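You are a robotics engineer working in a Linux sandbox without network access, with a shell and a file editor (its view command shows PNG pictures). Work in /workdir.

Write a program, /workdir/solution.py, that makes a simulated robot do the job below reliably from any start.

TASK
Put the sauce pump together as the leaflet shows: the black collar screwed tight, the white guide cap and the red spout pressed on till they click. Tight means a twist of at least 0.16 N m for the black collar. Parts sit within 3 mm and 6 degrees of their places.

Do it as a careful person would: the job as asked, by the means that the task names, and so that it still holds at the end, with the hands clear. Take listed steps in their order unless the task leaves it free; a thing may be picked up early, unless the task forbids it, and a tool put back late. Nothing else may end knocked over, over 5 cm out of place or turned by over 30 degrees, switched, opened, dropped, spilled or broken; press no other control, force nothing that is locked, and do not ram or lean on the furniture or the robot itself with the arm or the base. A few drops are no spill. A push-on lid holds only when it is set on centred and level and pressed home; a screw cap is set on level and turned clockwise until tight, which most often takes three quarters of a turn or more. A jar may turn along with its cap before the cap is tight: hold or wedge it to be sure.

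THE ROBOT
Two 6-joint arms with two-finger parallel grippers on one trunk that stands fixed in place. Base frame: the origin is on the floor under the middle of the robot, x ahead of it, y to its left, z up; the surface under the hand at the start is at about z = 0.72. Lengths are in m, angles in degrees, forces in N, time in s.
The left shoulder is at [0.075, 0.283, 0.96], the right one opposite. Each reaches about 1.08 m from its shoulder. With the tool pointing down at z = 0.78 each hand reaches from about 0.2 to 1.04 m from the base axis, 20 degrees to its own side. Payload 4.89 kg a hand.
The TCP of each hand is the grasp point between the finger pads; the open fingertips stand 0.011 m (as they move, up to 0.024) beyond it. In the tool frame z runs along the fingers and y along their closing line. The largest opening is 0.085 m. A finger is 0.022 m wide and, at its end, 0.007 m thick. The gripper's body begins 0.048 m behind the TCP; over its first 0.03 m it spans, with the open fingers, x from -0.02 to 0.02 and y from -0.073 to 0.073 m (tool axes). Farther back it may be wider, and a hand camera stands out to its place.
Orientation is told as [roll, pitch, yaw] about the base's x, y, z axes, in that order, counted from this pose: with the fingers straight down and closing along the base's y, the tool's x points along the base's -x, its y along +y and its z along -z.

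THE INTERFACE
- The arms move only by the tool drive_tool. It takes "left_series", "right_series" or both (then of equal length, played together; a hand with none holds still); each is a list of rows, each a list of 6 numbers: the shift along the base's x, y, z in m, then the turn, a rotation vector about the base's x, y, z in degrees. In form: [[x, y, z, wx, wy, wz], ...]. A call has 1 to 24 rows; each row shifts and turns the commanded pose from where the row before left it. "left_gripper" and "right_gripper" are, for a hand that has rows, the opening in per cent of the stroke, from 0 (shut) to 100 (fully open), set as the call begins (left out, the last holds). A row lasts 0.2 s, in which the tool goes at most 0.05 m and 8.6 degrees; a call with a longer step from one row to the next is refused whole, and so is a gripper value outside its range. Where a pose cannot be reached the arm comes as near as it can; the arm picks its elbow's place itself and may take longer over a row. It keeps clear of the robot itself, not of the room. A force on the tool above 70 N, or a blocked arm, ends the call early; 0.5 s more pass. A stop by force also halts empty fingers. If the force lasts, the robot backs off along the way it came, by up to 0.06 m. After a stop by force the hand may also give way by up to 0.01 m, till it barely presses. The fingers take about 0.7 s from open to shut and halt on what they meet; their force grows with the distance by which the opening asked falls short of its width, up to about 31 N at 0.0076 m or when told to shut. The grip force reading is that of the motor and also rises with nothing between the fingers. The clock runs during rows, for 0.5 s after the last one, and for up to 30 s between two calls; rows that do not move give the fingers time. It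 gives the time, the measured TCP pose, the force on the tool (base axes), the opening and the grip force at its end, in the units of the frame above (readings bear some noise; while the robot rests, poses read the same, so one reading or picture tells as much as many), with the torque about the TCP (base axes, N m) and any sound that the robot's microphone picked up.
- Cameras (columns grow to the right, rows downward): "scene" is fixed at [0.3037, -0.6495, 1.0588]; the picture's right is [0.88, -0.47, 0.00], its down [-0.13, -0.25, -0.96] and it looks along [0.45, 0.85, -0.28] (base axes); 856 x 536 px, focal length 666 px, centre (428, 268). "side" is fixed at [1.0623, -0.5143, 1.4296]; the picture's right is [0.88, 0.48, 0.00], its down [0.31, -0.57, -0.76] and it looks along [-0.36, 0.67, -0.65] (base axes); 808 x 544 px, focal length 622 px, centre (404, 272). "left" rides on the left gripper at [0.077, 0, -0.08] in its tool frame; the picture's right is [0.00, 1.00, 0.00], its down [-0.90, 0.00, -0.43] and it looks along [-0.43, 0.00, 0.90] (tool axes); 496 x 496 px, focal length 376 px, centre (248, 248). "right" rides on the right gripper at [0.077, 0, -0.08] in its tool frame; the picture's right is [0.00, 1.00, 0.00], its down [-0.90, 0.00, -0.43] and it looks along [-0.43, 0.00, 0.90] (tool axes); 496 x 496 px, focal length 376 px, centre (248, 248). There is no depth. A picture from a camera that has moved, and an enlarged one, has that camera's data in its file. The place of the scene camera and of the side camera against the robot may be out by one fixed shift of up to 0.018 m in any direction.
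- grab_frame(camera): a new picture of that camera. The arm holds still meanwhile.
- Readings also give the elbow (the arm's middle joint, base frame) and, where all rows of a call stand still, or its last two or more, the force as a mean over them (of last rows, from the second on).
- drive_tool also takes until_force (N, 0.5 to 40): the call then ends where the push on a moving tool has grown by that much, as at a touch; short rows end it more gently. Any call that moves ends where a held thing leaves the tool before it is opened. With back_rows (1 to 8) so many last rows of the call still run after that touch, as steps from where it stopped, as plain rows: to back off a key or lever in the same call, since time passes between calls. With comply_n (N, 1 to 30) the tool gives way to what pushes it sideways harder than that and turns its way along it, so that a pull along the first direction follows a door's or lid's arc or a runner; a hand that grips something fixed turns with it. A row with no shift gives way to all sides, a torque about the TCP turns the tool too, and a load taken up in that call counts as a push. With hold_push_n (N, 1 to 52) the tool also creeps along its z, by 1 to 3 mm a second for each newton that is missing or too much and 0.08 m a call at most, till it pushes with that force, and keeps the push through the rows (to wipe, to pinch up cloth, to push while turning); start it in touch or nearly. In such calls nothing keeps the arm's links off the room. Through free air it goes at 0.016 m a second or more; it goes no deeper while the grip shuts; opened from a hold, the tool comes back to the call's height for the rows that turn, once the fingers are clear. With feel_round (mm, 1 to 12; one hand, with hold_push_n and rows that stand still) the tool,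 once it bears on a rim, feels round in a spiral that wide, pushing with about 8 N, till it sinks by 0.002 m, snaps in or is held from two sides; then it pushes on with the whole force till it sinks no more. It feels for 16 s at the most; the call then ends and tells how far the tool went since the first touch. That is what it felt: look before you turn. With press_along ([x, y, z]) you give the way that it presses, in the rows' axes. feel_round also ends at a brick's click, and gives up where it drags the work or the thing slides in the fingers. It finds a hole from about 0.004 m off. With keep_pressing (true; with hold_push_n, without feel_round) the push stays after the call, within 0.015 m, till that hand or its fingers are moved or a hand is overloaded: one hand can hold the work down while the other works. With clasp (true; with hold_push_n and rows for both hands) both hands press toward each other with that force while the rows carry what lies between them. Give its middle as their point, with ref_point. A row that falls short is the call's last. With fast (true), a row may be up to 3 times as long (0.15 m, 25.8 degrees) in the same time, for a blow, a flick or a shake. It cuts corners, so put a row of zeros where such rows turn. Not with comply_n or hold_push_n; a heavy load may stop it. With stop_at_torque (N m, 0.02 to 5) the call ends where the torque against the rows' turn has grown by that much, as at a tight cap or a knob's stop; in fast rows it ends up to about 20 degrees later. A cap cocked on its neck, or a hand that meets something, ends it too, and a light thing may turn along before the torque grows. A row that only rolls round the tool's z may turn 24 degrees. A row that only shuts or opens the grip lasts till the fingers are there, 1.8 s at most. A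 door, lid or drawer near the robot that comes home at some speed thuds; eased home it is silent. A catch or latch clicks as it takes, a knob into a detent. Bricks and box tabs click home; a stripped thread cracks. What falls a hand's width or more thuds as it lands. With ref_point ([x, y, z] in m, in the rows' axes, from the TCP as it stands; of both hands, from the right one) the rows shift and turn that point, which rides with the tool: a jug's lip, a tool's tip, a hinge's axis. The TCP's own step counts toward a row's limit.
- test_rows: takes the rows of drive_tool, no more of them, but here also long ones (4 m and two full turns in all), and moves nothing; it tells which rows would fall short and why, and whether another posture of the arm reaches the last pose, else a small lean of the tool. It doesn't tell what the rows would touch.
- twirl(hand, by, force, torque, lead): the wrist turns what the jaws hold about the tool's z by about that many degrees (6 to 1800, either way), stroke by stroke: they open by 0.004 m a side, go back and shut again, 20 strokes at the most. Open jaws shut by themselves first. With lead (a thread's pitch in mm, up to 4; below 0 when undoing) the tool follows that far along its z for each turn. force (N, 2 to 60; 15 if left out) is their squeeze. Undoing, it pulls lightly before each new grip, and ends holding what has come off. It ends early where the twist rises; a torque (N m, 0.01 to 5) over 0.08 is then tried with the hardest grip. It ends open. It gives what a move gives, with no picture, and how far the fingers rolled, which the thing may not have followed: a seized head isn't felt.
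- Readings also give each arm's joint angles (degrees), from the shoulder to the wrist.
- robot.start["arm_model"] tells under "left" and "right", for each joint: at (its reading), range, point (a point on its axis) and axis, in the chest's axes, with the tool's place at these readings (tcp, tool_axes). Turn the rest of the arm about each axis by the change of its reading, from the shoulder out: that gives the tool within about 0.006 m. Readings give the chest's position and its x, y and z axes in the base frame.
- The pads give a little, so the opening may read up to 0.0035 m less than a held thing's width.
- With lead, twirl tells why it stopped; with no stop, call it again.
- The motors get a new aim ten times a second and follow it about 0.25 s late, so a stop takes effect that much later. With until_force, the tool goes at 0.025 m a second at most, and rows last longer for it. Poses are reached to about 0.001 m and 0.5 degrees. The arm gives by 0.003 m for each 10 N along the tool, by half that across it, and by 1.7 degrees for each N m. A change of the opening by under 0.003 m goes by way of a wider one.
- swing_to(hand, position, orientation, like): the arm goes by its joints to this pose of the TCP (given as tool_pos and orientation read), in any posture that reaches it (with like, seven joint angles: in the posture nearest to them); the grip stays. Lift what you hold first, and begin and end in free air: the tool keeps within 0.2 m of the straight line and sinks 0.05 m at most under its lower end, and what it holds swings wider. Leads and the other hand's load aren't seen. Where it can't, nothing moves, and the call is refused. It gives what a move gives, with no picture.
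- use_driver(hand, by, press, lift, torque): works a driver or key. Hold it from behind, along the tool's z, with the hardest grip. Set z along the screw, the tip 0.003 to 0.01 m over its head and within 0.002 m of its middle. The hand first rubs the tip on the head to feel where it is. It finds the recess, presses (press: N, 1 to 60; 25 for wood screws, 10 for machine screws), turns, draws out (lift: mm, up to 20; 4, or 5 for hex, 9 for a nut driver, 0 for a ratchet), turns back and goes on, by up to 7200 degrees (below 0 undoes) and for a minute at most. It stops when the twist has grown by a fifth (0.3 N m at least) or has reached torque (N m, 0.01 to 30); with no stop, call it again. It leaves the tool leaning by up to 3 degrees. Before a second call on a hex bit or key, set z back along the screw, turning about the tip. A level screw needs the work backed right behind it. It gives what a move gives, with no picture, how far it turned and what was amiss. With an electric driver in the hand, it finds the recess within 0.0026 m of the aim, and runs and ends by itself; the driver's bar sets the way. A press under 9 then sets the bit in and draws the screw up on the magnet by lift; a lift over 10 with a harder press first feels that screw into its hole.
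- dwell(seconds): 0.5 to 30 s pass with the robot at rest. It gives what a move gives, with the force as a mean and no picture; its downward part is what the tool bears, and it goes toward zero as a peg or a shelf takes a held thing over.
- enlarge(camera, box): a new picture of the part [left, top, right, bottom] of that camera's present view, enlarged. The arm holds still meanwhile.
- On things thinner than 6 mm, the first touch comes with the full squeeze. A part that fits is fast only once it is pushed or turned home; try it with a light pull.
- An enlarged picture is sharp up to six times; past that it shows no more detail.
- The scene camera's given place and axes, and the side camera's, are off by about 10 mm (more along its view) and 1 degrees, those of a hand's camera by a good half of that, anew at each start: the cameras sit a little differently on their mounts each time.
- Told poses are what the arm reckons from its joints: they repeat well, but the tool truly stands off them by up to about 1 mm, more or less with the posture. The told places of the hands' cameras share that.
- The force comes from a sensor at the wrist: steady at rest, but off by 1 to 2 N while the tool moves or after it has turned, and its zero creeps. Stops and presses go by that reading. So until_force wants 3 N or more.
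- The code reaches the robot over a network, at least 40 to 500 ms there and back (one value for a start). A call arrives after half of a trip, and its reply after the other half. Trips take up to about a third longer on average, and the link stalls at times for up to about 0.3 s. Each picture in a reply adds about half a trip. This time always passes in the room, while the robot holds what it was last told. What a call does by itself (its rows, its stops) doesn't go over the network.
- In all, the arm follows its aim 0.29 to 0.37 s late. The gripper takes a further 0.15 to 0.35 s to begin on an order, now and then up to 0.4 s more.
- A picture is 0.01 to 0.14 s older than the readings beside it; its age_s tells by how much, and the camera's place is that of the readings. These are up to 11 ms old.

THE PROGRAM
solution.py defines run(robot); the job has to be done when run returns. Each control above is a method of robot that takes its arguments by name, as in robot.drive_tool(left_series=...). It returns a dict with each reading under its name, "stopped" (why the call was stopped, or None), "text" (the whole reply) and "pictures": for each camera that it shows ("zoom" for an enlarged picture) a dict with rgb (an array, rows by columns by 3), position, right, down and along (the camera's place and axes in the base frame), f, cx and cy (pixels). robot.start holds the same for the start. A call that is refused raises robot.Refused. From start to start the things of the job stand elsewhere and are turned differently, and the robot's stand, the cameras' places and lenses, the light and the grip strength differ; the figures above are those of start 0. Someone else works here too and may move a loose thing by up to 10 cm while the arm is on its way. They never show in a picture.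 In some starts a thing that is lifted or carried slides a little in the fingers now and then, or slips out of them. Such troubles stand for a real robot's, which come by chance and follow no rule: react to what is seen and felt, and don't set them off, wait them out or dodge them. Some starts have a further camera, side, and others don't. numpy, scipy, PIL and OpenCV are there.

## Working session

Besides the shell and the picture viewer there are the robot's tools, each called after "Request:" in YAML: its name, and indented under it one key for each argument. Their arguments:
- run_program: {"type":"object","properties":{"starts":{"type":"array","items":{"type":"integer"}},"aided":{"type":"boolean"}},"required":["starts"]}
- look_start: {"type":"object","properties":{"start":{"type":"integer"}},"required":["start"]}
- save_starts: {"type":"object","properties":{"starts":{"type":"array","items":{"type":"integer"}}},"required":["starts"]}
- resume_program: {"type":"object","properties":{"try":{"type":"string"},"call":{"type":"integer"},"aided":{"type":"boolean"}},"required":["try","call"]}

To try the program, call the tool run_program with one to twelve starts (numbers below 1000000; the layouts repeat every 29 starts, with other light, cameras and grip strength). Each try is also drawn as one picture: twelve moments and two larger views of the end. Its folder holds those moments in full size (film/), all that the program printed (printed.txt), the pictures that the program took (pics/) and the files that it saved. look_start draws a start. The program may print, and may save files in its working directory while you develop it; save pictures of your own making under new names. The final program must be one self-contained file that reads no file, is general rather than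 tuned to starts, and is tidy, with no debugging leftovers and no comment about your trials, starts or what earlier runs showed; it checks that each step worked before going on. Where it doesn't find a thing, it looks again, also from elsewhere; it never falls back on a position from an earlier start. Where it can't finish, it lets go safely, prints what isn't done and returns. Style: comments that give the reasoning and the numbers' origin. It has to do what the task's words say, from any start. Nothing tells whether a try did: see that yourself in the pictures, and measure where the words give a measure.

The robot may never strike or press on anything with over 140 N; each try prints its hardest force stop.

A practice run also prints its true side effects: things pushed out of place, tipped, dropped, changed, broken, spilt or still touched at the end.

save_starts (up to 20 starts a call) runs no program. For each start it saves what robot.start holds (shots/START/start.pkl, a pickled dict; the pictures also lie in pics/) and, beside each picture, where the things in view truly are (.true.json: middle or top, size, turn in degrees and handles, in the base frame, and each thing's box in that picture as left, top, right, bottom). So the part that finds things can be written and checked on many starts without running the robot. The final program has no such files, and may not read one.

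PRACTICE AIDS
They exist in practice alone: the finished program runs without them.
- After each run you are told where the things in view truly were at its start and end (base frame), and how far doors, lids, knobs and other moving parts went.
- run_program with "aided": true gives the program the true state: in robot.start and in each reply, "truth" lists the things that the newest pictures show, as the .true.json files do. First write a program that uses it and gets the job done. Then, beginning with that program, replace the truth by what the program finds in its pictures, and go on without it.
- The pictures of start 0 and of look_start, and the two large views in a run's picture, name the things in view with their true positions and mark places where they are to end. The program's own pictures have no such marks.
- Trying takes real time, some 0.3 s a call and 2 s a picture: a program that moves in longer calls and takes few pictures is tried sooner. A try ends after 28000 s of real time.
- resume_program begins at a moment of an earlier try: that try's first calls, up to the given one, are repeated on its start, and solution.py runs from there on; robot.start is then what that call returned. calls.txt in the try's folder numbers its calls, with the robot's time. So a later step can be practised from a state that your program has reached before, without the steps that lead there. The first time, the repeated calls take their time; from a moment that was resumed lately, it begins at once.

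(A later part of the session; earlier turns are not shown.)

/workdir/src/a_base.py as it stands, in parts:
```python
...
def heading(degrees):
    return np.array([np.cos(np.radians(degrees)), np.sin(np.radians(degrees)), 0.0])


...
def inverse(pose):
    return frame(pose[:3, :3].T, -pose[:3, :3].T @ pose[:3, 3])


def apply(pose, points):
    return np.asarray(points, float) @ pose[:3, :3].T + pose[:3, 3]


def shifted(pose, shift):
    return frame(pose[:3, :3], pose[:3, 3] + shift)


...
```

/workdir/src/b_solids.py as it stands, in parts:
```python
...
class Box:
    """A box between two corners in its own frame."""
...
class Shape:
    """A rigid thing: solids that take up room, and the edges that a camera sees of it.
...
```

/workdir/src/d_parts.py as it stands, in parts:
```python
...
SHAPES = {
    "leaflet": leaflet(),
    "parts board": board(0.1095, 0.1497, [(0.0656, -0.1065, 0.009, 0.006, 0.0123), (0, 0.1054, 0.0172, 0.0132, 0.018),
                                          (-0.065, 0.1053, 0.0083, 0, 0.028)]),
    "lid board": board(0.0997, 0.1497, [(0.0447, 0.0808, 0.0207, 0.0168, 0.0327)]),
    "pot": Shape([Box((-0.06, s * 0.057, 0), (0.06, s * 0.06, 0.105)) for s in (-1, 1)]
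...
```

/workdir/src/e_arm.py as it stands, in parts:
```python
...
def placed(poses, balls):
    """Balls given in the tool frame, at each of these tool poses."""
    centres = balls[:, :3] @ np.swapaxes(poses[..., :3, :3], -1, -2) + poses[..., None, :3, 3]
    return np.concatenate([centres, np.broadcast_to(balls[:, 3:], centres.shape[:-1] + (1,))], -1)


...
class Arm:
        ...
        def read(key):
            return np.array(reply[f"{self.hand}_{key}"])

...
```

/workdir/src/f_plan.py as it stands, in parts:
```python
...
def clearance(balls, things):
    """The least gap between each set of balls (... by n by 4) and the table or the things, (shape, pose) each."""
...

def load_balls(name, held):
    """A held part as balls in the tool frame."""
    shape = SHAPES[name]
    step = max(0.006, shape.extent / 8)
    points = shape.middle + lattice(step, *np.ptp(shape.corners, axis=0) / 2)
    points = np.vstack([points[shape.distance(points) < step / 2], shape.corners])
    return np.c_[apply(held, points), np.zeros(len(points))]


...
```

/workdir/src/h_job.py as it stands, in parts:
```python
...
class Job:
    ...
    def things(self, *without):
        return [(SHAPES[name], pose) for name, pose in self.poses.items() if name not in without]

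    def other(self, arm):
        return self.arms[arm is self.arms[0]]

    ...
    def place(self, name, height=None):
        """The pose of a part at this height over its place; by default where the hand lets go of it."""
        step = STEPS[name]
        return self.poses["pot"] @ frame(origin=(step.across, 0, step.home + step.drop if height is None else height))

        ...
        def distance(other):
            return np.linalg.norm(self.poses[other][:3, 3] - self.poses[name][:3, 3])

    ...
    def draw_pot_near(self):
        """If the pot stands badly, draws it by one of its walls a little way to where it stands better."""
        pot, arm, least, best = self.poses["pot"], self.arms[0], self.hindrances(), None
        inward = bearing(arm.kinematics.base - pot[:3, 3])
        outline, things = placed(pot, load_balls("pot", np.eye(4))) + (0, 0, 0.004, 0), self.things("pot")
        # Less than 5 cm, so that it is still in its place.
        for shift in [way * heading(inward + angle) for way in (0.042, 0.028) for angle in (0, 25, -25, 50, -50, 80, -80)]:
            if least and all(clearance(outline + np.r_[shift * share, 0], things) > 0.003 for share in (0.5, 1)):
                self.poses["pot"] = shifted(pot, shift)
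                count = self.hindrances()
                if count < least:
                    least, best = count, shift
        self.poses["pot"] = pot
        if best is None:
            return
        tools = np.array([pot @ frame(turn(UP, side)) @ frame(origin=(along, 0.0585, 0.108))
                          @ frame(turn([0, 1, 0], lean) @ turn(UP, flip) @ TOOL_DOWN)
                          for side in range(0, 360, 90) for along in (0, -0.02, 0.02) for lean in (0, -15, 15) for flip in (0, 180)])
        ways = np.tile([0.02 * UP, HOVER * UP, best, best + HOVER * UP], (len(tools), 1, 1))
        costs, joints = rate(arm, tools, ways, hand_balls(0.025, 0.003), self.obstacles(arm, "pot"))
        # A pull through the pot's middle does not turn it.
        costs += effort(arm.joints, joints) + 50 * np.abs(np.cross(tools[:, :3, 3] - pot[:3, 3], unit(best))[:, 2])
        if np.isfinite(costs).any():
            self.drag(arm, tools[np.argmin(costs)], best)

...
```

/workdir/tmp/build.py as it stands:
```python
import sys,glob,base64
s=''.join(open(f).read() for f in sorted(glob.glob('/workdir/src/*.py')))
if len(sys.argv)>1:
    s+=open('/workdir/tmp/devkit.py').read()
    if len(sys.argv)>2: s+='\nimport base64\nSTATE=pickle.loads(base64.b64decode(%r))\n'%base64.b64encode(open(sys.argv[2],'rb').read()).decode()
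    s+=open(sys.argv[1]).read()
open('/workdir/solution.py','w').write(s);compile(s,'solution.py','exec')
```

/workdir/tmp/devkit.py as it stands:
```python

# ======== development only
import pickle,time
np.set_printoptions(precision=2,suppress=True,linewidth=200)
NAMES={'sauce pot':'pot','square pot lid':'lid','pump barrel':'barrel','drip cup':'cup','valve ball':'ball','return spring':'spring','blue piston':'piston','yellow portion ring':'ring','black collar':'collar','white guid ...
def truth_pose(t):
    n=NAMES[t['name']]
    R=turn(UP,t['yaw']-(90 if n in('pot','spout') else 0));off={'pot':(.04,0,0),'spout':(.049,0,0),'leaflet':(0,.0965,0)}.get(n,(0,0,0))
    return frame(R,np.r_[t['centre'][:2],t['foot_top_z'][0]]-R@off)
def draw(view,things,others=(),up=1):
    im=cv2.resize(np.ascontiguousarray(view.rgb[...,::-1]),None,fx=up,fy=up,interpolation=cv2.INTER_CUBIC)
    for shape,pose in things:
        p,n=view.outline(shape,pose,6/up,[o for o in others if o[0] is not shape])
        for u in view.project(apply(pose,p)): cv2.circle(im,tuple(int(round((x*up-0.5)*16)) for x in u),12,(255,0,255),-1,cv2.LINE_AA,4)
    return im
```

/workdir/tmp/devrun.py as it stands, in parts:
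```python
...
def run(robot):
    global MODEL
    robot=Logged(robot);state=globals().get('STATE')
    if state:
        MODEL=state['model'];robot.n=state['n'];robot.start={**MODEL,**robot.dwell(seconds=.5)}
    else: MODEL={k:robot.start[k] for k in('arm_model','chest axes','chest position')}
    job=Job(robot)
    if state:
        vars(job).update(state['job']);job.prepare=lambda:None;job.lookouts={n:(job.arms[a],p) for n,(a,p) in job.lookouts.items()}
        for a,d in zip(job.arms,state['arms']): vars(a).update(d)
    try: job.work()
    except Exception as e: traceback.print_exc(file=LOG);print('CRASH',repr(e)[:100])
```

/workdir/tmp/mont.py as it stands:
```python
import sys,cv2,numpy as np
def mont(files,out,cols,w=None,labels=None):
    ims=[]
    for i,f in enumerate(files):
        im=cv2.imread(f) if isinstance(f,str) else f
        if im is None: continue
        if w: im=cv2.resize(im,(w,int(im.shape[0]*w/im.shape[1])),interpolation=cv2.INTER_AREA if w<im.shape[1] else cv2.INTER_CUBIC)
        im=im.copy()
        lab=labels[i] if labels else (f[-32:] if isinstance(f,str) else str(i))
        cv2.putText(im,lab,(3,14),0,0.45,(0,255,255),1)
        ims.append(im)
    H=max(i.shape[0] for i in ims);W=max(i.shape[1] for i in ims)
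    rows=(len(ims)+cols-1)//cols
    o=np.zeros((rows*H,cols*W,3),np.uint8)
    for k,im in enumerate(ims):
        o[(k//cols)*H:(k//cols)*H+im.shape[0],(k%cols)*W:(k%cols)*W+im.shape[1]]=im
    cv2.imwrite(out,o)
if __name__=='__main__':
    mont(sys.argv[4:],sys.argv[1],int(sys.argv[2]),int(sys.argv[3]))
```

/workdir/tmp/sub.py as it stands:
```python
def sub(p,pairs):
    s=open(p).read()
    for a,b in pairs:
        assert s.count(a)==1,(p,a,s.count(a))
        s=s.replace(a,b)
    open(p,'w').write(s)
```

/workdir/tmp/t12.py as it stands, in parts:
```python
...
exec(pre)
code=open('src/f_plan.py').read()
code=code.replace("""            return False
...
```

Request:
run_program:
  starts: [30,31,33,43,3,5,6,7]
  aided: true

```text
start 30: the program ran to its end; ended at 50 s after 25 calls; force stops 0; side effects: none; picture: runs/019_start30/film.png
truly, at the start (base frame, m): sauce pot middle [0.794, 0.052, 0.772], turned -129.0 degrees; square pot lid middle [0.859, 0.356, 0.742], turned 140.0 degrees; pump barrel middle [0.996, 0.114, 0.783], turned -145.0 degrees; drip cup middle [0.991, 0.252, 0.743], turned 140.0 degrees; valve ball middle [0.472, 0.027, 0.736], turned -32.0 degrees; return spring middle [0.493, -0.018, 0.77], turned 38.0 degrees; blue piston middle [0.721, -0.122, 0.769], turned -152.0 degrees; yellow portion ring middle [0.647, 0.019, 0.727], turned -25.0 degrees; black collar middle [0.355, -0.05, 0.734], turned 80.0 degrees; white guide cap middle [0.559, -0.074, 0.734], turned 1.0 degrees; red spout middle [0.59, 0.133, 0.733], turned -131.0 degrees; pump parts board middle [0.541, -0.095, 0.734], turned -135.0 degrees
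truly, at the end (base frame, m): sauce pot middle [0.794, 0.052, 0.772], turned -129.0 degrees; square pot lid middle [0.859, 0.356, 0.742], turned 140.0 degrees; pump barrel middle [0.996, 0.114, 0.783], turned -145.0 degrees; drip cup middle [0.991, 0.252, 0.743], turned 140.0 degrees; valve ball middle [0.472, 0.027, 0.736], turned -32.0 degrees; return spring middle [0.493, -0.018, 0.77], turned 38.0 degrees; blue piston middle [0.721, -0.122, 0.769], turned -152.0 degrees; yellow portion ring middle [0.647, 0.019, 0.727], turned -25.0 degrees; black collar middle [0.355, -0.05, 0.734], turned 80.0 degrees; white guide cap middle [0.559, -0.074, 0.734], turned 1.0 degrees; red spout middle [0.59, 0.133, 0.733], turned -131.0 degrees; pump parts board middle [0.541, -0.095, 0.734], turned -135.0 degrees; leaflet middle [1.029, -0.054, 0.853], turned -136.0 degrees
#25 t50 CRASH PicklingError("Can't pickle <class '<run_path>.Shape'>: import of module '<run_path>' failed")

start 31: the program ran to its end; ended at 55 s after 25 calls; force stops 0; side effects: none; picture: runs/019_start31/film.png
truly, at the start (base frame, m): sauce pot middle [0.711, 0.135, 0.772], turned -140.0 degrees; square pot lid middle [0.864, 0.45, 0.741], turned -133.0 degrees; pump barrel middle [1.074, 0.36, 0.783], turned 27.0 degrees; drip cup middle [0.863, 0.16, 0.739], turned -137.0 degrees; valve ball middle [0.872, 0.119, 0.728], turned -142.0 degrees; return spring middle [0.621, -0.218, 0.731], turned 41.0 degrees; blue piston middle [0.506, 0.021, 0.769], turned 168.0 degrees; yellow portion ring middle [0.534, -0.141, 0.735], turned 6.0 degrees; black collar middle [0.369, -0.067, 0.729], turned -65.0 degrees; white guide cap middle [0.619, 0.264, 0.726], turned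 -112.0 degrees; red spout middle [0.852, 0.019, 0.733], turned 123.0 degrees; pump parts board middle [0.541, -0.025, 0.734], turned -135.0 degrees; pot lid board middle [0.88, 0.315, 0.736], turned -135.0 degrees
truly, at the end (base frame, m): sauce pot middle [0.711, 0.135, 0.772], turned -140.0 degrees; square pot lid middle [0.864, 0.45, 0.741], turned -133.0 degrees; pump barrel middle [1.074, 0.36, 0.783], turned 27.0 degrees; drip cup middle [0.863, 0.16, 0.739], turned -137.0 degrees; valve ball middle [0.872, 0.119, 0.728], turned -142.0 degrees; return spring middle [0.621, -0.218, 0.731], turned 41.0 degrees; blue piston middle [0.506, 0.021, 0.769], turned 168.0 degrees; yellow portion ring middle [0.534, -0.141, 0.735], turned 6.0 degrees; black collar middle [0.369, -0.067, 0.729], turned -65.0 degrees; white guide cap middle [0.619, 0.264, 0.726], turned -112.0 degrees; red spout middle [0.852, 0.019, 0.733], turned 123.0 degrees; pump parts board middle [0.541, -0.025, 0.734], turned -135.0 degrees; leaflet middle [0.999, -0.068, 0.853], turned -135.0 degrees
#25 t55 CRASH PicklingError("Can't pickle <class '<run_path>.Shape'>: import of module '<run_path>' failed")

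start 33: the program ran to its end; ended at 102 s after 36 calls; force stops 0; side effects: none; picture: runs/019_start33/film.png
truly, at the start (base frame, m): sauce pot middle [0.842, 0.111, 0.772], turned -133.0 degrees; square pot lid middle [0.953, 0.354, 0.742], turned -27.0 degrees; pump barrel middle [0.751, 0.244, 0.783], turned -25.0 degrees; drip cup middle [1.008, 0.027, 0.735], turned -168.0 degrees; valve ball middle [0.479, 0.04, 0.728], turned 98.0 degrees; return spring middle [0.685, 0.168, 0.762], turned -103.0 degrees; blue piston middle [0.921, -0.041, 0.761], turned 132.0 degrees; yellow portion ring middle [0.739, -0.037, 0.735], turned -130.0 degrees; black collar middle [0.637, -0.056, 0.737], turned -54.0 degrees; white guide cap middle [0.734, -0.202, 0.732], turned 42.0 degrees; red spout middle [0.551, -0.163, 0.739], turned -81.0 degrees; pump parts board middle [0.647, -0.06, 0.734], turned -135.0 degrees
truly, at the end (base frame, m): sauce pot middle [0.806, 0.127, 0.772], turned -133.0 degrees; square pot lid middle [0.953, 0.354, 0.742], turned -27.0 degrees; pump barrel middle [0.748, 0.246, 0.783], turned -28.0 degrees; drip cup middle [1.008, 0.027, 0.735], turned -168.0 degrees; valve ball middle [0.479, 0.04, 0.728], turned 98.0 degrees; return spring middle [0.682, 0.17, 0.762], turned -102.0 degrees; blue piston middle [0.921, -0.041, 0.761], turned 132.0 degrees; yellow portion ring middle [0.739, -0.037, 0.735], turned -130.0 degrees; black collar middle [0.637, -0.056, 0.737], turned -54.0 degrees; white guide cap middle [0.734, -0.202, 0.732], turned 42.0 degrees; red spout middle [0.551, -0.163, 0.739], turned -81.0 degrees; pump parts board middle [0.647, -0.06, 0.734], turned -135.0 degrees; pot lid board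 middle [1.015, 0.257, 0.736], turned -135.0 degrees; leaflet middle [1.052, -0.155, 0.853], turned -135.0 degrees
#36 t102 CRASH PicklingError("Can't pickle <class '<run_path>.Shape'>: import of module '<run_path>' failed")

start 43: the program ran to its end; ended at 50 s after 25 calls; force stops 0; side effects: none; picture: runs/019_start43/film.png
truly, at the start (base frame, m): sauce pot middle [0.787, 0.083, 0.772], turned 67.0 degrees; square pot lid middle [0.891, 0.445, 0.742], turned -44.0 degrees; pump barrel middle [0.618, 0.155, 0.783], turned 166.0 degrees; drip cup middle [0.968, 0.293, 0.743], turned -134.0 degrees; valve ball middle [0.41, 0.054, 0.736], turned -77.0 degrees; return spring middle [0.439, -0.153, 0.731], turned 137.0 degrees; blue piston middle [0.741, -0.003, 0.733], turned -65.0 degrees; yellow portion ring middle [0.554, -0.189, 0.735], turned -134.0 degrees; black collar middle [0.38, -0.032, 0.735], turned -42.0 degrees; white guide cap middle [0.734, -0.084, 0.726], turned 57.0 degrees; red spout middle [0.529, 0.023, 0.741], turned 95.0 degrees; pump parts board middle [0.541, -0.025, 0.734], turned -135.0 degrees; leaflet middle [0.972, -0.116, 0.853], turned -137.0 degrees; pot lid board middle [0.925, 0.331, 0.736], turned -129.0 degrees
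truly, at the end (base frame, m): sauce pot middle [0.787, 0.083, 0.772], turned 67.0 degrees; square pot lid middle [0.891, 0.445, 0.742], turned -44.0 degrees; pump barrel middle [0.618, 0.155, 0.783], turned 166.0 degrees; drip cup middle [0.968, 0.293, 0.743], turned -134.0 degrees; valve ball middle [0.41, 0.054, 0.736], turned -77.0 degrees; return spring middle [0.439, -0.153, 0.731], turned 137.0 degrees; blue piston middle [0.741, -0.003, 0.733], turned -65.0 degrees; yellow portion ring middle [0.554, -0.189, 0.735], turned -134.0 degrees; black collar middle [0.38, -0.032, 0.735], turned -42.0 degrees; white guide cap middle [0.734, -0.084, 0.726], turned 57.0 degrees; red spout middle [0.529, 0.023, 0.741], turned 95.0 degrees; leaflet middle [0.972, -0.116, 0.853], turned -137.0 degrees; pump parts board middle [0.541, -0.025, 0.734], turned -135.0 degrees
#25 t50 CRASH PicklingError("Can't pickle <class '<run_path>.Shape'>: import of module '<run_path>' failed")

start 3: the program ran to its end; ended at 49 s after 25 calls; force stops 0; side effects: none; picture: runs/019_start3/film.png
truly, at the start (base frame, m): sauce pot middle [0.832, 0.231, 0.772], turned -85.0 degrees; square pot lid middle [0.775, 0.406, 0.742], turned -93.0 degrees; pump barrel middle [0.872, 0.58, 0.783], turned 71.0 degrees; drip cup middle [0.927, 0.44, 0.743], turned 76.0 degrees; valve ball middle [0.746, 0.104, 0.728], turned -142.0 degrees; return spring middle [0.868, -0.107, 0.77], turned -75.0 degrees; blue piston middle [0.619, 0.023, 0.761], turned 0.0 degrees; yellow portion ring middle [0.675, 0.231, 0.727], turned 109.0 degrees; black collar middle [0.97, -0.058, 0.734], turned 28.0 degrees; white guide cap middle [0.825, -0.205, 0.726], turned 40.0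 degrees; red spout middle [0.712, -0.203, 0.733], turned 73.0 degrees; pot lid board middle [0.804, 0.437, 0.736], turned -87.0 degrees; pump parts board middle [0.8, -0.035, 0.734], turned -90.0 degrees
truly, at the end (base frame, m): sauce pot middle [0.832, 0.231, 0.772], turned -85.0 degrees; square pot lid middle [0.775, 0.406, 0.742], turned -93.0 degrees; pump barrel middle [0.872, 0.58, 0.783], turned 71.0 degrees; drip cup middle [0.927, 0.44, 0.743], turned 76.0 degrees; valve ball middle [0.746, 0.104, 0.728], turned -142.0 degrees; return spring middle [0.868, -0.107, 0.77], turned -75.0 degrees; blue piston middle [0.619, 0.023, 0.761], turned 0.0 degrees; yellow portion ring middle [0.675, 0.231, 0.727], turned 109.0 degrees; black collar middle [0.97, -0.058, 0.734], turned 28.0 degrees; white guide cap middle [0.825, -0.205, 0.726], turned 40.0 degrees; red spout middle [0.712, -0.203, 0.733], turned 73.0 degrees; pump parts board middle [0.8, -0.035, 0.734], turned -90.0 degrees
#25 t49 CRASH PicklingError("Can't pickle <class '<run_path>.Shape'>: import of module '<run_path>' failed")

start 5: the program ran to its end; ended at 48 s after 25 calls; force stops 0; side effects: none; picture: runs/019_start5/film.png
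truly, at the start (base frame, m): sauce pot middle [0.8, 0.073, 0.772], turned -47.0 degrees; square pot lid middle [0.896, 0.404, 0.742], turned 164.0 degrees; pump barrel middle [1.025, 0.187, 0.783], turned -139.0 degrees; drip cup middle [0.778, 0.31, 0.743], turned -86.0 degrees; valve ball middle [0.55, -0.017, 0.736], turned -18.0 degrees; return spring middle [0.678, 0.117, 0.762], turned 88.0 degrees; blue piston middle [0.572, -0.156, 0.769], turned -21.0 degrees; yellow portion ring middle [0.73, 0.176, 0.727], turned 58.0 degrees; black collar middle [0.471, -0.179, 0.729], turned -84.0 degrees; white guide cap middle [0.538, 0.073, 0.734], turned -116.0 degrees; red spout middle [0.703, -0.136, 0.733], turned -18.0 degrees; pump parts board middle [0.541, -0.025, 0.734], turned -135.0 degrees; leaflet middle [0.989, -0.09, 0.853], turned -135.0 degrees
truly, at the end (base frame, m): sauce pot middle [0.8, 0.073, 0.772], turned -47.0 degrees; square pot lid middle [0.896, 0.404, 0.742], turned 164.0 degrees; pump barrel middle [1.025, 0.187, 0.783], turned -139.0 degrees; drip cup middle [0.778, 0.31, 0.743], turned -86.0 degrees; valve ball middle [0.55, -0.017, 0.736], turned -18.0 degrees; return spring middle [0.678, 0.117, 0.762], turned 88.0 degrees; blue piston middle [0.572, -0.156, 0.769], turned -21.0 degrees; yellow portion ring middle [0.73, 0.176, 0.727], turned 58.0 degrees; black collar middle [0.471, -0.179, 0.729], turned -84.0 degrees; white guide cap middle [0.538, 0.073, 0.734], turned -116.0 degrees; red spout middle [0.703, -0.136, 0.733], turned -18.0 degrees; pump parts board middle [0.541, -0.025, 0.734], turned -135.0 degrees; leaflet middle [0.989, -0.09, 0.853], turned -135.0 degrees
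#25 t48 CRASH PicklingError("Can't pickle <class '<run_path>.Shape'>: import of module '<run_path>' failed")

start 6: the program ran to its end; ended at 58 s after 25 calls; force stops 0; side effects: none; picture: runs/019_start6/film.png
truly, at the start (base frame, m): sauce pot middle [0.721, 0.141, 0.772], turned -135.0 degrees; square pot lid middle [0.815, 0.408, 0.742], turned -133.0 degrees; pump barrel middle [0.996, 0.134, 0.783], turned 57.0 degrees; drip cup middle [0.859, 0.256, 0.743], turned -110.0 degrees; valve ball middle [0.373, 0.059, 0.728], turned -172.0 degrees; return spring middle [0.557, 0.202, 0.762], turned -101.0 degrees; blue piston middle [0.863, 0.071, 0.761], turned 45.0 degrees; yellow portion ring middle [0.643, 0.267, 0.727], turned -4.0 degrees; black collar middle [0.498, -0.008, 0.737], turned 132.0 degrees; white guide cap middle [0.389, -0.113, 0.726], turned 146.0 degrees; red spout middle [0.669, -0.024, 0.74], turned 134.0 degrees; pot lid board middle [0.882, 0.31, 0.736], turned -138.0 degrees; take-away box right side middle [0.703, 0.29, 0.611], turned to 0.0 degrees (shut 90.0, open 0.0); pump parts board middle [0.541, -0.025, 0.734], turned -135.0 degrees; take-away box right back ear middle [0.621, 0.208, 0.611], turned to 0.0 degrees (shut 90.0, open 0.0); take-away box right front ear middle [0.784, 0.371, 0.611], turned to -0.0 degrees (shut 90.0, open 0.0)
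truly, at the end (base frame, m): sauce pot middle [0.721, 0.141, 0.772], turned -135.0 degrees; square pot lid middle [0.815, 0.408, 0.742], turned -133.0 degrees; pump barrel middle [0.996, 0.134, 0.783], turned 57.0 degrees; drip cup middle [0.859, 0.256, 0.743], turned -110.0 degrees; valve ball middle [0.373, 0.059, 0.728], turned -172.0 degrees; return spring middle [0.557, 0.202, 0.762], turned -101.0 degrees; blue piston middle [0.863, 0.071, 0.761], turned 45.0 degrees; yellow portion ring middle [0.643, 0.267, 0.727], turned -4.0 degrees; black collar middle [0.498, -0.008, 0.737], turned 132.0 degrees; white guide cap middle [0.389, -0.113, 0.726], turned 146.0 degrees; red spout middle [0.669, -0.024, 0.74], turned 134.0 degrees; pump parts board middle [0.541, -0.025, 0.734], turned -135.0 degrees; leaflet middle [0.99, -0.086, 0.853], turned -139.0 degrees
truly, parts that move: take-away box right side turns from 90 (shut) to 0 (open) degrees: 0 at the start, 0 to 0 on the way, 0 at the end; take-away box right back ear turns from 90 (shut) to 0 (open) degrees: 0 at the start, 0 to 0 on the way, 0 at the end; take-away box right front ear turns from 90 (shut) to 0 (open) degrees: -0 at the start, -0 to -0 on the way, -0 at the end
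#25 t58 CRASH PicklingError("Can't pickle <class '<run_path>.Shape'>: import of module '<run_path>' failed")

start 7: the program ran to its end; ended at 53 s after 25 calls; force stops 0; side effects: none; picture: runs/019_start7/film.png
truly, at the start (base frame, m): sauce pot middle [0.777, 0.077, 0.772], turned -142.0 degrees; square pot lid middle [0.879, 0.298, 0.742], turned 103.0 degrees; pump barrel middle [0.989, 0.016, 0.783], turned -42.0 degrees; drip cup middle [1.009, 0.222, 0.743], turned 105.0 degrees; valve ball middle [0.447, -0.025, 0.728], turned 120.0 degrees; return spring middle [0.686, 0.199, 0.762], turned -124.0 degrees; blue piston middle [0.583, 0.031, 0.769], turned -75.0 degrees; yellow portion ring middle [0.866, -0.066, 0.727], turned -89.0 degrees; black collar middle [0.423, -0.085, 0.734], turned -160.0 degrees; white guide cap middle [0.767, -0.288, 0.726], turned -145.0 degrees; red spout middle [0.718, -0.137, 0.741], turned -143.0 degrees; pump parts board middle [0.612, -0.095, 0.734], turned -135.0 degrees
truly, at the end (base frame, m): sauce pot middle [0.777, 0.077, 0.772], turned -142.0 degrees; square pot lid middle [0.879, 0.298, 0.742], turned 103.0 degrees; pump barrel middle [0.989, 0.016, 0.783], turned -42.0 degrees; drip cup middle [1.009, 0.222, 0.743], turned 105.0 degrees; valve ball middle [0.447, -0.025, 0.728], turned 120.0 degrees; return spring middle [0.686, 0.199, 0.762], turned -124.0 degrees; blue piston middle [0.583, 0.031, 0.769], turned -75.0 degrees; yellow portion ring middle [0.866, -0.066, 0.727], turned -89.0 degrees; black collar middle [0.423, -0.085, 0.734], turned -160.0 degrees; white guide cap middle [0.767, -0.288, 0.726], turned -145.0 degrees; red spout middle [0.718, -0.137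, 0.741], turned -143.0 degrees; pump parts board middle [0.612, -0.095, 0.734], turned -135.0 degrees; leaflet middle [1.034, -0.152, 0.853], turned -130.0 degrees
#25 t52 CRASH PicklingError("Can't pickle <class '<run_path>.Shape'>: import of module '<run_path>' failed")
```

```bash
cd /workdir; cut -c1-260 runs/019_start33/log.txt | grep -v "^#[0-9]* t[0-9]*     " | head -20; for s in 30 31 43 3 5 6 7; do grep SURVEY runs/019_start$s/log.txt; done
```

```text
#4 t0 CAL [0.98, 0.96]
#25 t48 SURVEY 28s {'parts board': [0, 0, 0], 'lid board': [1, 1, 0], 'pot': [1, 0, 0], 'lid': [1, 0, 1], 'barrel': [0, -1, 0], 'collar': [1, 0, 0], 'ball': [1, 0, 0], 'spring': [1, -1, 1], 'piston': [1, -1, 0], 'cap': [1, 0, -5], 'ring': [1, -1, 1], 'cup': [2
#29 t90 FIT f001 measure_pot pot share 0.78 moved [-0.5  0.6  0.   0.  -0.  -0.1] at [872.   84.5 720. ] ERR [0.8 0.9 0.5] tilt 0 true 0 yaw -0.2 0.4s
#36 t102 FIT f002 measure_pot pot share 0.85 moved [-1.2 -0.3  0.   0.  -0.  -0.4] at [835.8  99.5 720. ] ERR [0.8 0.1 0.5] tilt 0 true 0 yaw -0.6 0.4s
#36 t102 DRAG
Traceback (most recent call last):
  File "solution.py", line 1899, in run
    try: job.work()
         ~~~~~~~~^^
  File "solution.py", line 1799, in work
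    if name not in self.fitted and not self.persist(name, self.fit_part, name):
                                       ~~~~~~~~~~~~^^^^^^^^^^^^^^^^^^^^^^^^^^^
  File "solution.py", line 1776, in persist
    action(*arguments)
    ~~~~~~^^^^^^^^^^^^
  File "solution.py", line 1871, in g
    if name=='fit_part': save(self,a[0]+str(self.robot.n))
                         ~~~~^^^^^^^^^^^^^^^^^^^^^^^^^^^^^
  File "solution.py", line 1888, in save
    pickle.dump(dict(n=job.robot.n,model=MODEL,arms=[{k:v for k,v in vars(a).items() if k not in('robot','kinematics')} for a in job.arms],job={**{k:v for k,v in vars(job).items() if k not in('robot','arms')},'lookouts':{n:(job.arms.index(a),p) for n,(a,p) in 
#25 t50 SURVEY 27s {'parts board': [0, 0, 0], 'lid board': [1, 1, 0], 'pot': [1, -1, 0], 'lid': [1, 0, -1], 'barrel': [1, 0, 0], 'collar': [0, 1, -3], 'ball': [1, 2, 0], 'spring': [1, 1, 0], 'piston': [1, 0, 0], 'cap': [1, 0, 0], 'ring': [1, 0, 0], 'cup': [2, 0, -1], 'spout': [1, 0, 1]}
#25 t55 SURVEY 25s {'parts board': [-1, 1, 0], 'lid board': [1, 0, 0], 'pot': [1, 0, 0], 'lid': [1, -1, -1], 'barrel': [0, 1, 0], 'collar': [-1, 0, 0], 'ball': [1, 0, 0], 'spring': [0, 0, 0], 'piston': [-1, -1, 0], 'cap': [0, 0, 0], 'ring': [0, 0, 0], 'cup': [1, -1, -1], 'spout': [0, 0, 2]}
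#25 t50 SURVEY 24s {'parts board': [-1, 1, 0], 'lid board': [0, 0, 0], 'pot': [0, 0, 0], 'lid': [0, 0, -1], 'barrel': [0, 0, 1], 'collar': [0, 0, -4], 'ball': [0, 1, 0], 'spring': [2, 2, -3], 'piston': [-1, -1, 0], 'cap': [1, 0, 0], 'ring': [0, 0, 0], 'cup': [1, -1, -1], 'spout': [0, 0, 2]}
#25 t49 SURVEY 26s {'parts board': [-1, 0, 0], 'lid board': [-1, -1, 0], 'pot': [0, 0, 0], 'lid': [1, -1, 0], 'barrel': [0, -1, 1], 'collar': [0, 0, -1], 'ball': [-1, 0, 0], 'spring': [0, 0, -1], 'piston': [-1, 0, -1], 'cap': [0, 0, -1], 'ring': [0, -1, 0], 'cup': [0, -1, 0], 'spout': [-1, -1, 0]}
#25 t48 SURVEY 26s {'parts board': [0, 1, 0], 'lid board': [0, 1, 0], 'pot': [0, 0, 0], 'lid': [0, 0, -1], 'barrel': [1, 1, 0], 'collar': [0, 0, -1], 'ball': [0, 1, 0], 'spring': [0, 0, 1], 'piston': [1, 0, 0], 'cap': [1, 0, 0], 'ring': [0, 0, 0], 'cup': [0, 0, -1], 'spout': [0, 0, 2]}
#25 t58 SURVEY 27s {'parts board': [0, 0, 0], 'lid board': [-2, 0, 0], 'pot': [0, 0, 0], 'lid': [-1, 0, -1], 'barrel': [-1, -1, -1], 'collar': [0, 0, 0], 'ball': [0, 1, 0], 'spring': [-1, 1, 0], 'piston': [0, 0, 0], 'cap': [0, 0, 0], 'ring': [-1, 1, 0], 'cup': [-1, 0, -2], 'spout': [1, 1, 0]}
#25 t52 SURVEY 27s {'parts board': [1, 1, 0], 'lid board': [0, 1, 0], 'pot': [0, 0, 0], 'lid': [0, 1, 1], 'barrel': [1, 0, -1], 'collar': [1, 0, -5], 'ball': [1, 1, 0], 'spring': [1, 0, 1], 'piston': [1, 0, -1], 'cap': [1, 1, 0], 'ring': [2, 0, -1], 'cup': [0, 1, 0], 'spout': [1, 1, 1]}
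```

```bash
cd /workdir; cat tmp/tp.py; cat tmp/dev.py | head -80; cat tmp/sub.py
```

```text
exec(open('tmp/dev.py').read())
class R: pass
def fake(s):
    r=R();r.start=pickle.load(open(f'/workdir/shots/{s}/start.pkl','rb'))
    job=Job(r);D=load(s);V=views(D,s,'survey')[:9];job.search=Search([V[0::2],V[1::2]]);job.table=job.search.table
    job.poses=pickle.load(open(f'data/p{s}.pkl','rb'));job.out=[]
    for n,tr in D['truth'].items():
        if NAMES.get(n)=='ball': job.poses['ball']=frame(origin=np.array(tr['centre'])-UP*.008)
        elif NAMES.get(n) in SHAPES and tr['tilt']==0: job.poses[NAMES[n]]=truth_pose(tr)
        elif NAMES.get(n) in SHAPES and tr['tilt']<45:
            n=NAMES[n];best=None;c=np.array(tr['centre'])
            for a in range(0,360,15):
                Rm=turn(heading(a),tr['tilt'])@turn(UP,tr['yaw']-(90 if n=='spout' else 0));p=frame(Rm,c-Rm@SHAPES[n].middle)
                g=clearance(np.c_[apply(p,SHAPES[n].corners),np.zeros(len(SHAPES[n].corners))],[(SHAPES[b],job.poses[b]) for b in('parts board','lid board','pot')])
                if best is None or g>best[0]: best=(g,p)
            job.poses[n]=best[1]
    for arm in job.arms:
        def follow(poses,opening=None,arm=arm,**k):
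            arm.aim=arm.pose=(poses or [arm.pose])[-1];arm.heard+='snap';arm.joints=arm.kinematics.solve(arm.pose)[0];arm.opening=opening or arm.opening;job.rows+=len(poses)
            if not np.isfinite(arm.joints).all(): job.out.append('UNREACHABLE');arm.joints=arm.kinematics.home
            return False
        def open_to(o,arm=arm): arm.opening=o if arm.opening<o else o+.008
        def look(*a,arm=arm):
            v=R();v.eye=apply(arm.pose,MOUNT[:3,3]);return v
        arm.follow,arm.open_to,arm.look=follow,open_to,look
        arm.twirl=lambda d,arm=arm:(d,True)
    job.fit=lambda name,pose,views,*a:(pose,1 if views else 0);job.rows=0
    def pick(name,plan,pick=job.pick):
        job.out.append('%s%s%.0f/%.0f '%('' if name==job.cur else name+'>',plan.arm.hand[0],angle_between(-plan.tool[:3,2],job.poses[name][:3,2]),plan.cost));pick(name,plan)
    job.pick=pick
    def set_down(arm,f=job.set_down):
        n=arm.load;f(arm);p=job.poses[n];job.poses[n]=shifted(p,UP*.008)
    job.set_down=set_down
    return job
if __name__=='__main__':
  for s in map(int,sys.argv[1:]):
    job=fake(s);t=time.time()
    P,job.poses=job.poses,{}
    for arm in job.arms:
        for o in OUTLOOKS[arm.hand]:
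            try: job.travel(arm,arm.facing(*o))
            except Trouble as e: job.out.append(f'outlook {o} {e}')
    job.poses=P;job.fixtures=[TRUNK,job.search.wall(P['leaflet'])];job.check=lambda n:(job.go_to_lookout(n),True)[1]
    if hasattr(job,'draw_pot_near'):
        job.drag=lambda arm,tool,shift:(job.out.append('DRAG%s '%(shift[:2]*1e3).round()),job.poses.__setitem__('pot',shifted(job.poses['pot'],shift)))
        job.draw_pot_near()
    for n in STEPS:
        job.out.append(n[:4]+':');job.cur=n;st=STEPS[n]
        try:
            job.fit_part(n);continue
        except Trouble as e:
            job.out.append('FAIL(%s)'%e);pose=job.place(n,st.home)
            for arm in job.arms: arm.load=None;arm.follow([arm.facing(PARK[arm.hand])])
        job.poses[n]=shifted(pose,-UP*(job.height(pose)-st.home));job.fitted.append(n)
    print(s,''.join(job.out),job.rows,'%.0fs'%(time.time()-t),flush=True)
import glob,pickle,sys,time
for f in sorted(glob.glob('/workdir/src/*.py')): exec(compile(open(f).read(),f,'exec'))
sys.path.insert(0,'/workdir/tmp')
from mont import mont
np.set_printoptions(precision=2,suppress=True,linewidth=170)
def load(s):
    D=pickle.load(open(f'/workdir/data/s{s}.pkl','rb'))
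    for v in D['views']: v['pic']['rgb']=cv2.imdecode(v['pic']['rgb'],1)
    return D
def draw(view,things,up=1,pix=4,others=()):
    im=cv2.resize(np.ascontiguousarray(view.rgb[...,::-1]),None,fx=up,fy=up,interpolation=cv2.INTER_CUBIC)
    for shape,pose in things:
        p,n=view.outline(shape,pose,pix,[o for o in others if o[0] is not shape])
        for u in view.project(apply(pose,p)):
            cv2.circle(im,tuple(int(round((x*up-0.5)*16)) for x in u),12,(255,0,255),-1,cv2.LINE_AA,4)
    return im
def fit_dims(make,P,free,inst,sig=0.001,reach=0.001,rounds=3,verbose=True):
    """inst: list of dict(views,pose,freedom,expected,others)"""
    P=dict(P);P0=dict(P)
    for it in range(rounds):
        sh=make(P);shs=[make({**P,k:P[k]+1e-7}) for k in free]
        H=np.eye(len(free))/sig**2;g=np.array([P0[k]-P[k] for k in free])/sig**2;shares=[]
        for I in inst:
            I['pose'],I['share']=fit_pose(sh,I['pose'],I['views'],I['freedom'],reach,I.get('others',()),I['expected']);pose=I['pose'];shares.append(I['share'])
            J=[];r=[];w=[]
            for v in I['views']:
                pitch=4/v.scale(apply(pose,sh.middle));eye=apply(inverse(pose),v.eye)
                p,t=sh.edges(eye,pitch);pp=[s.edges(eye,pitch)[0] for s in shs]
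                if any(len(x)!=len(p) for x in pp) or not len(p): continue
                uv=v.project(apply(pose,p));n=unit(v.project(apply(pose,p+1e-4*t))-uv)[:,::-1]*[1,-1]
                ok=v.sees(apply(pose,p),I.get('others',()));px=max(1.8,reach*(0.8 if it<rounds-1 else .4)*v.scale(apply(pose,sh.middle)))
                o,c=v.find_edges(uv,n,px)
                J.append(np.c_[np.array([np.sum((v.project(apply(pose,x))-uv)*n,1)/1e-7 for x in pp]).T,np.array([np.sum((v.project(apply(nudged(pose,s),p))-uv)*n,1)/1e-6 for s in np.eye(6)*1e-6]).T]);r.append(o);w.append(c*ok/(1+(o/px*1.5)**2)**2/9)
            if not J: continue
            J,r,w=np.vstack(J),np.concatenate(r),np.concatenate(w);k=len(free)
            A=J.T@(J*w[:,None]);b=J.T@(r*w);st=1/np.maximum(np.r_[I['freedom'][:3],np.radians(I['freedom'][3:])],1e-7)**2
            gap=inverse(pose)@I['expected'];A[k:,k:]+=np.diag(st);b[k:]+=st*np.r_[gap[:3,3],Rotation.from_matrix(gap[:3,:3]).as_rotvec()]
            S=A[:k,k:]@np.linalg.inv(A[k:,k:]);H+=A[:k,:k]-S@A[k:,:k];g+=b[:k]-S@b[k:]
        d=np.linalg.solve(H,g)
        for k,x in zip(free,d): P[k]+=x
        if verbose and it in(0,rounds-2,rounds-1): print(it,{k:round(P[k]*1000,2) for k in free},'share %.2f min %.2f'%(np.median(shares),min(shares)))
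    return P
import os
if os.path.exists('/workdir/data/mounts.pkl'): MOUNTS=pickle.load(open('/workdir/data/mounts.pkl','rb'))
FING=[(Shape([Box((-.013,s*.042,-.06),(.013,s*.07,.0115)) for s in(-1,1)]),np.eye(4))]
def views(D,s,kind):
    return [View(v['pic'],MOUNTS[s,v['hand']],fingers(.085)) for v in D['views'] if v['kind']==kind]
_draw0=draw
exec(open('/workdir/tmp/devkit.py').read());draw=_draw0
import json
def runview(path,mount,opening=None):
    j=json.load(open(path[:-4]+'.json'));j['rgb']=cv2.imread(path)[...,::-1].copy()
    return View(j,mount,fingers(opening) if opening else [])
def loadfit(path):
    F=pickle.load(open(path,'rb'));V=[]
    for d in F['views']:
        mount=inverse(d['tool'])@d['pose'];nom=d['tool']@MOUNT
        v=View(dict(right=nom[:3,0],down=nom[:3,1],along=nom[:3,2],position=nom[:3,3],rgb=cv2.imdecode(d['rgb'],1),f=d['f'],cx=d['centre'][0],cy=d['centre'][1]),mount,fingers(d['opening']));v.mount=mount;V.append(v)
    F['views']=V;F['others']=[(SHAPES[n],p) for n,p in list(F['poses'].items())+F['loads'] if n!=F['name']]
    return F
def centre(n,p): return apply(p,{'pot':(.04,0,.0525),'spout':(.049,0,.0135)}.get(n,SHAPES[n].middle))
def sub(p,pairs):
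    s=open(p).read()
    for a,b in pairs:
        assert s.count(a)==1,(p,a,s.count(a))
        s=s.replace(a,b)
    open(p,'w').write(s)
```

```bash
cd /workdir; export OMP_NUM_THREADS=1 OPENBLAS_NUM_THREADS=1; python3 - <<'E'
exec(open('tmp/sub.py').read())
sub('tmp/devrun.py',[("if k not in('robot','arms')},'lookouts'","if k not in('robot','arms')},'fixtures':[(s.solids[0].half,s.solids[0].at,p) for s,p in job.fixtures],'lookouts'"),
("job.prepare=lambda:None;","job.prepare=lambda:None;job.fixtures=[(Shape([Box(-h,h,at)]),p) for h,at,p in job.fixtures];")])
sub('src/h_job.py',[('''        outline, things = placed(pot, load_balls("pot", np.eye(4))) + (0, 0, 0.004, 0), self.things("pot")
        # Less than 5 cm, so that it is still in its place.
        for shift in [way * heading(inward + angle) for way in (0.042, 0.028) for angle in (0, 25, -25, 50, -50, 80, -80)]:
            if least and all(clearance(outline + np.r_[shift * share, 0], things) > 0.003 for share in (0.5, 1)):
''','''        things = self.things("pot")

        def gaps(shift):
            return np.array([gap(SHAPES["pot"], shifted(pot, shift), *thing) for thing in things])

        # Less than 5 cm, so that it is still in its place.
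        for shift in [way * heading(inward + angle) for way in (0.042, 0.028) for angle in (0, 25, -25, 50, -50, 80, -80)]:
            if least and all(np.all(gaps(shift * share) >= np.minimum(gaps(0), 0.004)) for share in (0.25, 0.5, 0.75, 1)):
''')])
sub('src/f_plan.py',[('''def load_balls(''','''def gap(shape, pose, other, other_pose):
    """The gap between two things, taken from the corners of each to the other."""
    relative = inverse(pose) @ other_pose
    return min(shape.distance(apply(relative, other.corners)).min(),
               other.distance(apply(inverse(relative), shape.corners)).min())


def load_balls(''')])
E
(python3 tmp/tp.py 4 9 0 1 2 3 5 6 7 8 > /tmp/a.txt 2>&1 &  python3 tmp/tp.py 10 11 12 13 14 15 16 17 18 19 > /tmp/b.txt 2>&1; wait); cat /tmp/a.txt /tmp/b.txt
```

```text
4 DRAG[-37. -19.] lid:l0/1 barr:l0/2 coll:l0/1 ball:l0/2 spri:l0/0 pist:r15/1 cap:r15/3 ring:l0/1 cup:r45/5 spou:l0/1  1527 22s
9 DRAG[-38.  18.] lid:l0/1 barr:l15/2 coll:l0/1 ball:l0/2 spri:r15/2 pist:l15/1 cap:l15/3 ring:l0/3 cup:l45/4 spou:r15/3  1427 23s
0 lid:l0/1 barr:l0/1 coll:r15/6 l0/1 ball:r15/3 spri:l0/1 pist:l0/0 cap:l0/2 ring:r15/5 cup:l0/1 spou:l0/2  1669 19s
1 lid:l0/1 barr:l30/5 l15/2 coll:l15/6 l0/1 ball:l0/2 spri:l0/1 pist:l0/1 cap:l0/2 ring:l0/2 cup:l15/2 spou:l0/2  1423 24s
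2 lid:l0/1 barr:l30/6 l0/1 coll:l0/1 ball:l15/5 spri:r90/11 l0/0 pist:l0/0 cap:l0/2 ring:l0/1 cup:l0/1 spou:l0/1  1573 22s
3 lid:l0/1 barr:l0/1 coll:r45/8 l0/1 ball:l0/1 spri:l15/2 pist:l0/0 cap:r0/5 l0/2 ring:l0/2 cup:l0/0 spou:l0/1  1669 22s
5 lid:l0/1 barr:l30/6 l0/1 coll:l0/1 ball:l0/2 spri:l0/0 pist:l0/0 cap:l0/2 ring:l0/2 cup:l0/1 spou:l15/4  1399 24s
6 lid:l0/1 barr:l30/5 l0/1 coll:l0/1 ball:l0/2 spri:l0/0 pist:l0/0 cap:l0/2 ring:l0/1 cup:l0/0 spou:l0/1  1370 19s
7 lid:l0/1 barr:l30/6 l0/1 coll:l0/1 ball:l0/2 spri:l0/0 pist:l0/0 cap:r15/3 ring:r15/3 cup:l30/3 spou:l0/2  1471 21s
8 lid:l0/1 barr:l0/1 coll:l0/1 ball:l0/1 spri:l0/1 pist:l15/1 cap:l15/3 ring:l0/2 cup:l0/0 spou:r0/4 l0/1  1474 19s
10 lid:l0/2 barr:l0/1 coll:l0/1 ball:l0/1 spri:l0/0 pist:l15/1 cap:l0/2 ring:l0/1 cup:l45/4 spou:l0/1  1323 16s
11 lid:l0/1 barr:l15/2 coll:l0/1 ball:l0/2 spri:r0/3 l15/1 pist:l15/1 cap:r0/5 l15/3 ring:r15/6 l15/3 cup:l0/0 spou:l15/2  1777 25s
12 lid:l15/2 barr:l15/3 coll:l0/1 ball:l0/2 spri:l0/0 pist:l0/0 cap:l0/2 ring:l0/2 cup:l0/0 spou:l0/1  1317 17s
13 lid:l0/1 barr:l15/3 coll:l0/1 ball:l0/2 spri:l0/0 pist:l0/0 cap:r30/7 l0/2 ring:l0/1 cup:l0/0 spou:l15/3  1482 20s
14 lid:l0/1 barr:l0/1 coll:l0/1 ball:l0/2 spri:r90/10 l0/0 pist:r90/19 l90/19 l0/0 cap:l0/2 ring:l0/2 cup:l0/2 spou:l0/1  1670 33s
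15 lid:l0/1 barr:l15/4 coll:r0/1 ball:l0/2 spri:l0/0 pist:l0/0 cap:l0/2 ring:l0/2 cup:l0/0 spou:l0/2  1335 17s
16 lid:l0/2 barr:l0/1 coll:l0/1 ball:l15/3 spri:l0/1 pist:l0/0 cap:l0/2 ring:l0/2 cup:l45/7 l0/2 spou:l0/1  1366 24s
17 lid:l0/1 barr:l15/4 coll:r0/4 l0/1 ball:l0/2 spri:l0/0 pist:l0/0 cap:l15/3 ring:l0/1 cup:l0/1 spou:l0/2  1459 19s
18 lid:l0/1 barr:l45/7 l0/1 coll:l0/1 ball:l0/1 spri:l0/0 pist:l0/0 cap:l0/2 ring:l15/3 cup:l15/2 spou:l0/1  1380 19s
19 lid:l0/1 barr:l15/2 coll:l0/1 ball:l0/1 spri:l0/0 pist:l0/0 cap:l0/2 ring:l15/3 cup:r0/1 spou:r0/2  1409 19s
```

```bash
cd /workdir; python3 tmp/build.py tmp/devrun.py
```

```text
(no output)
```

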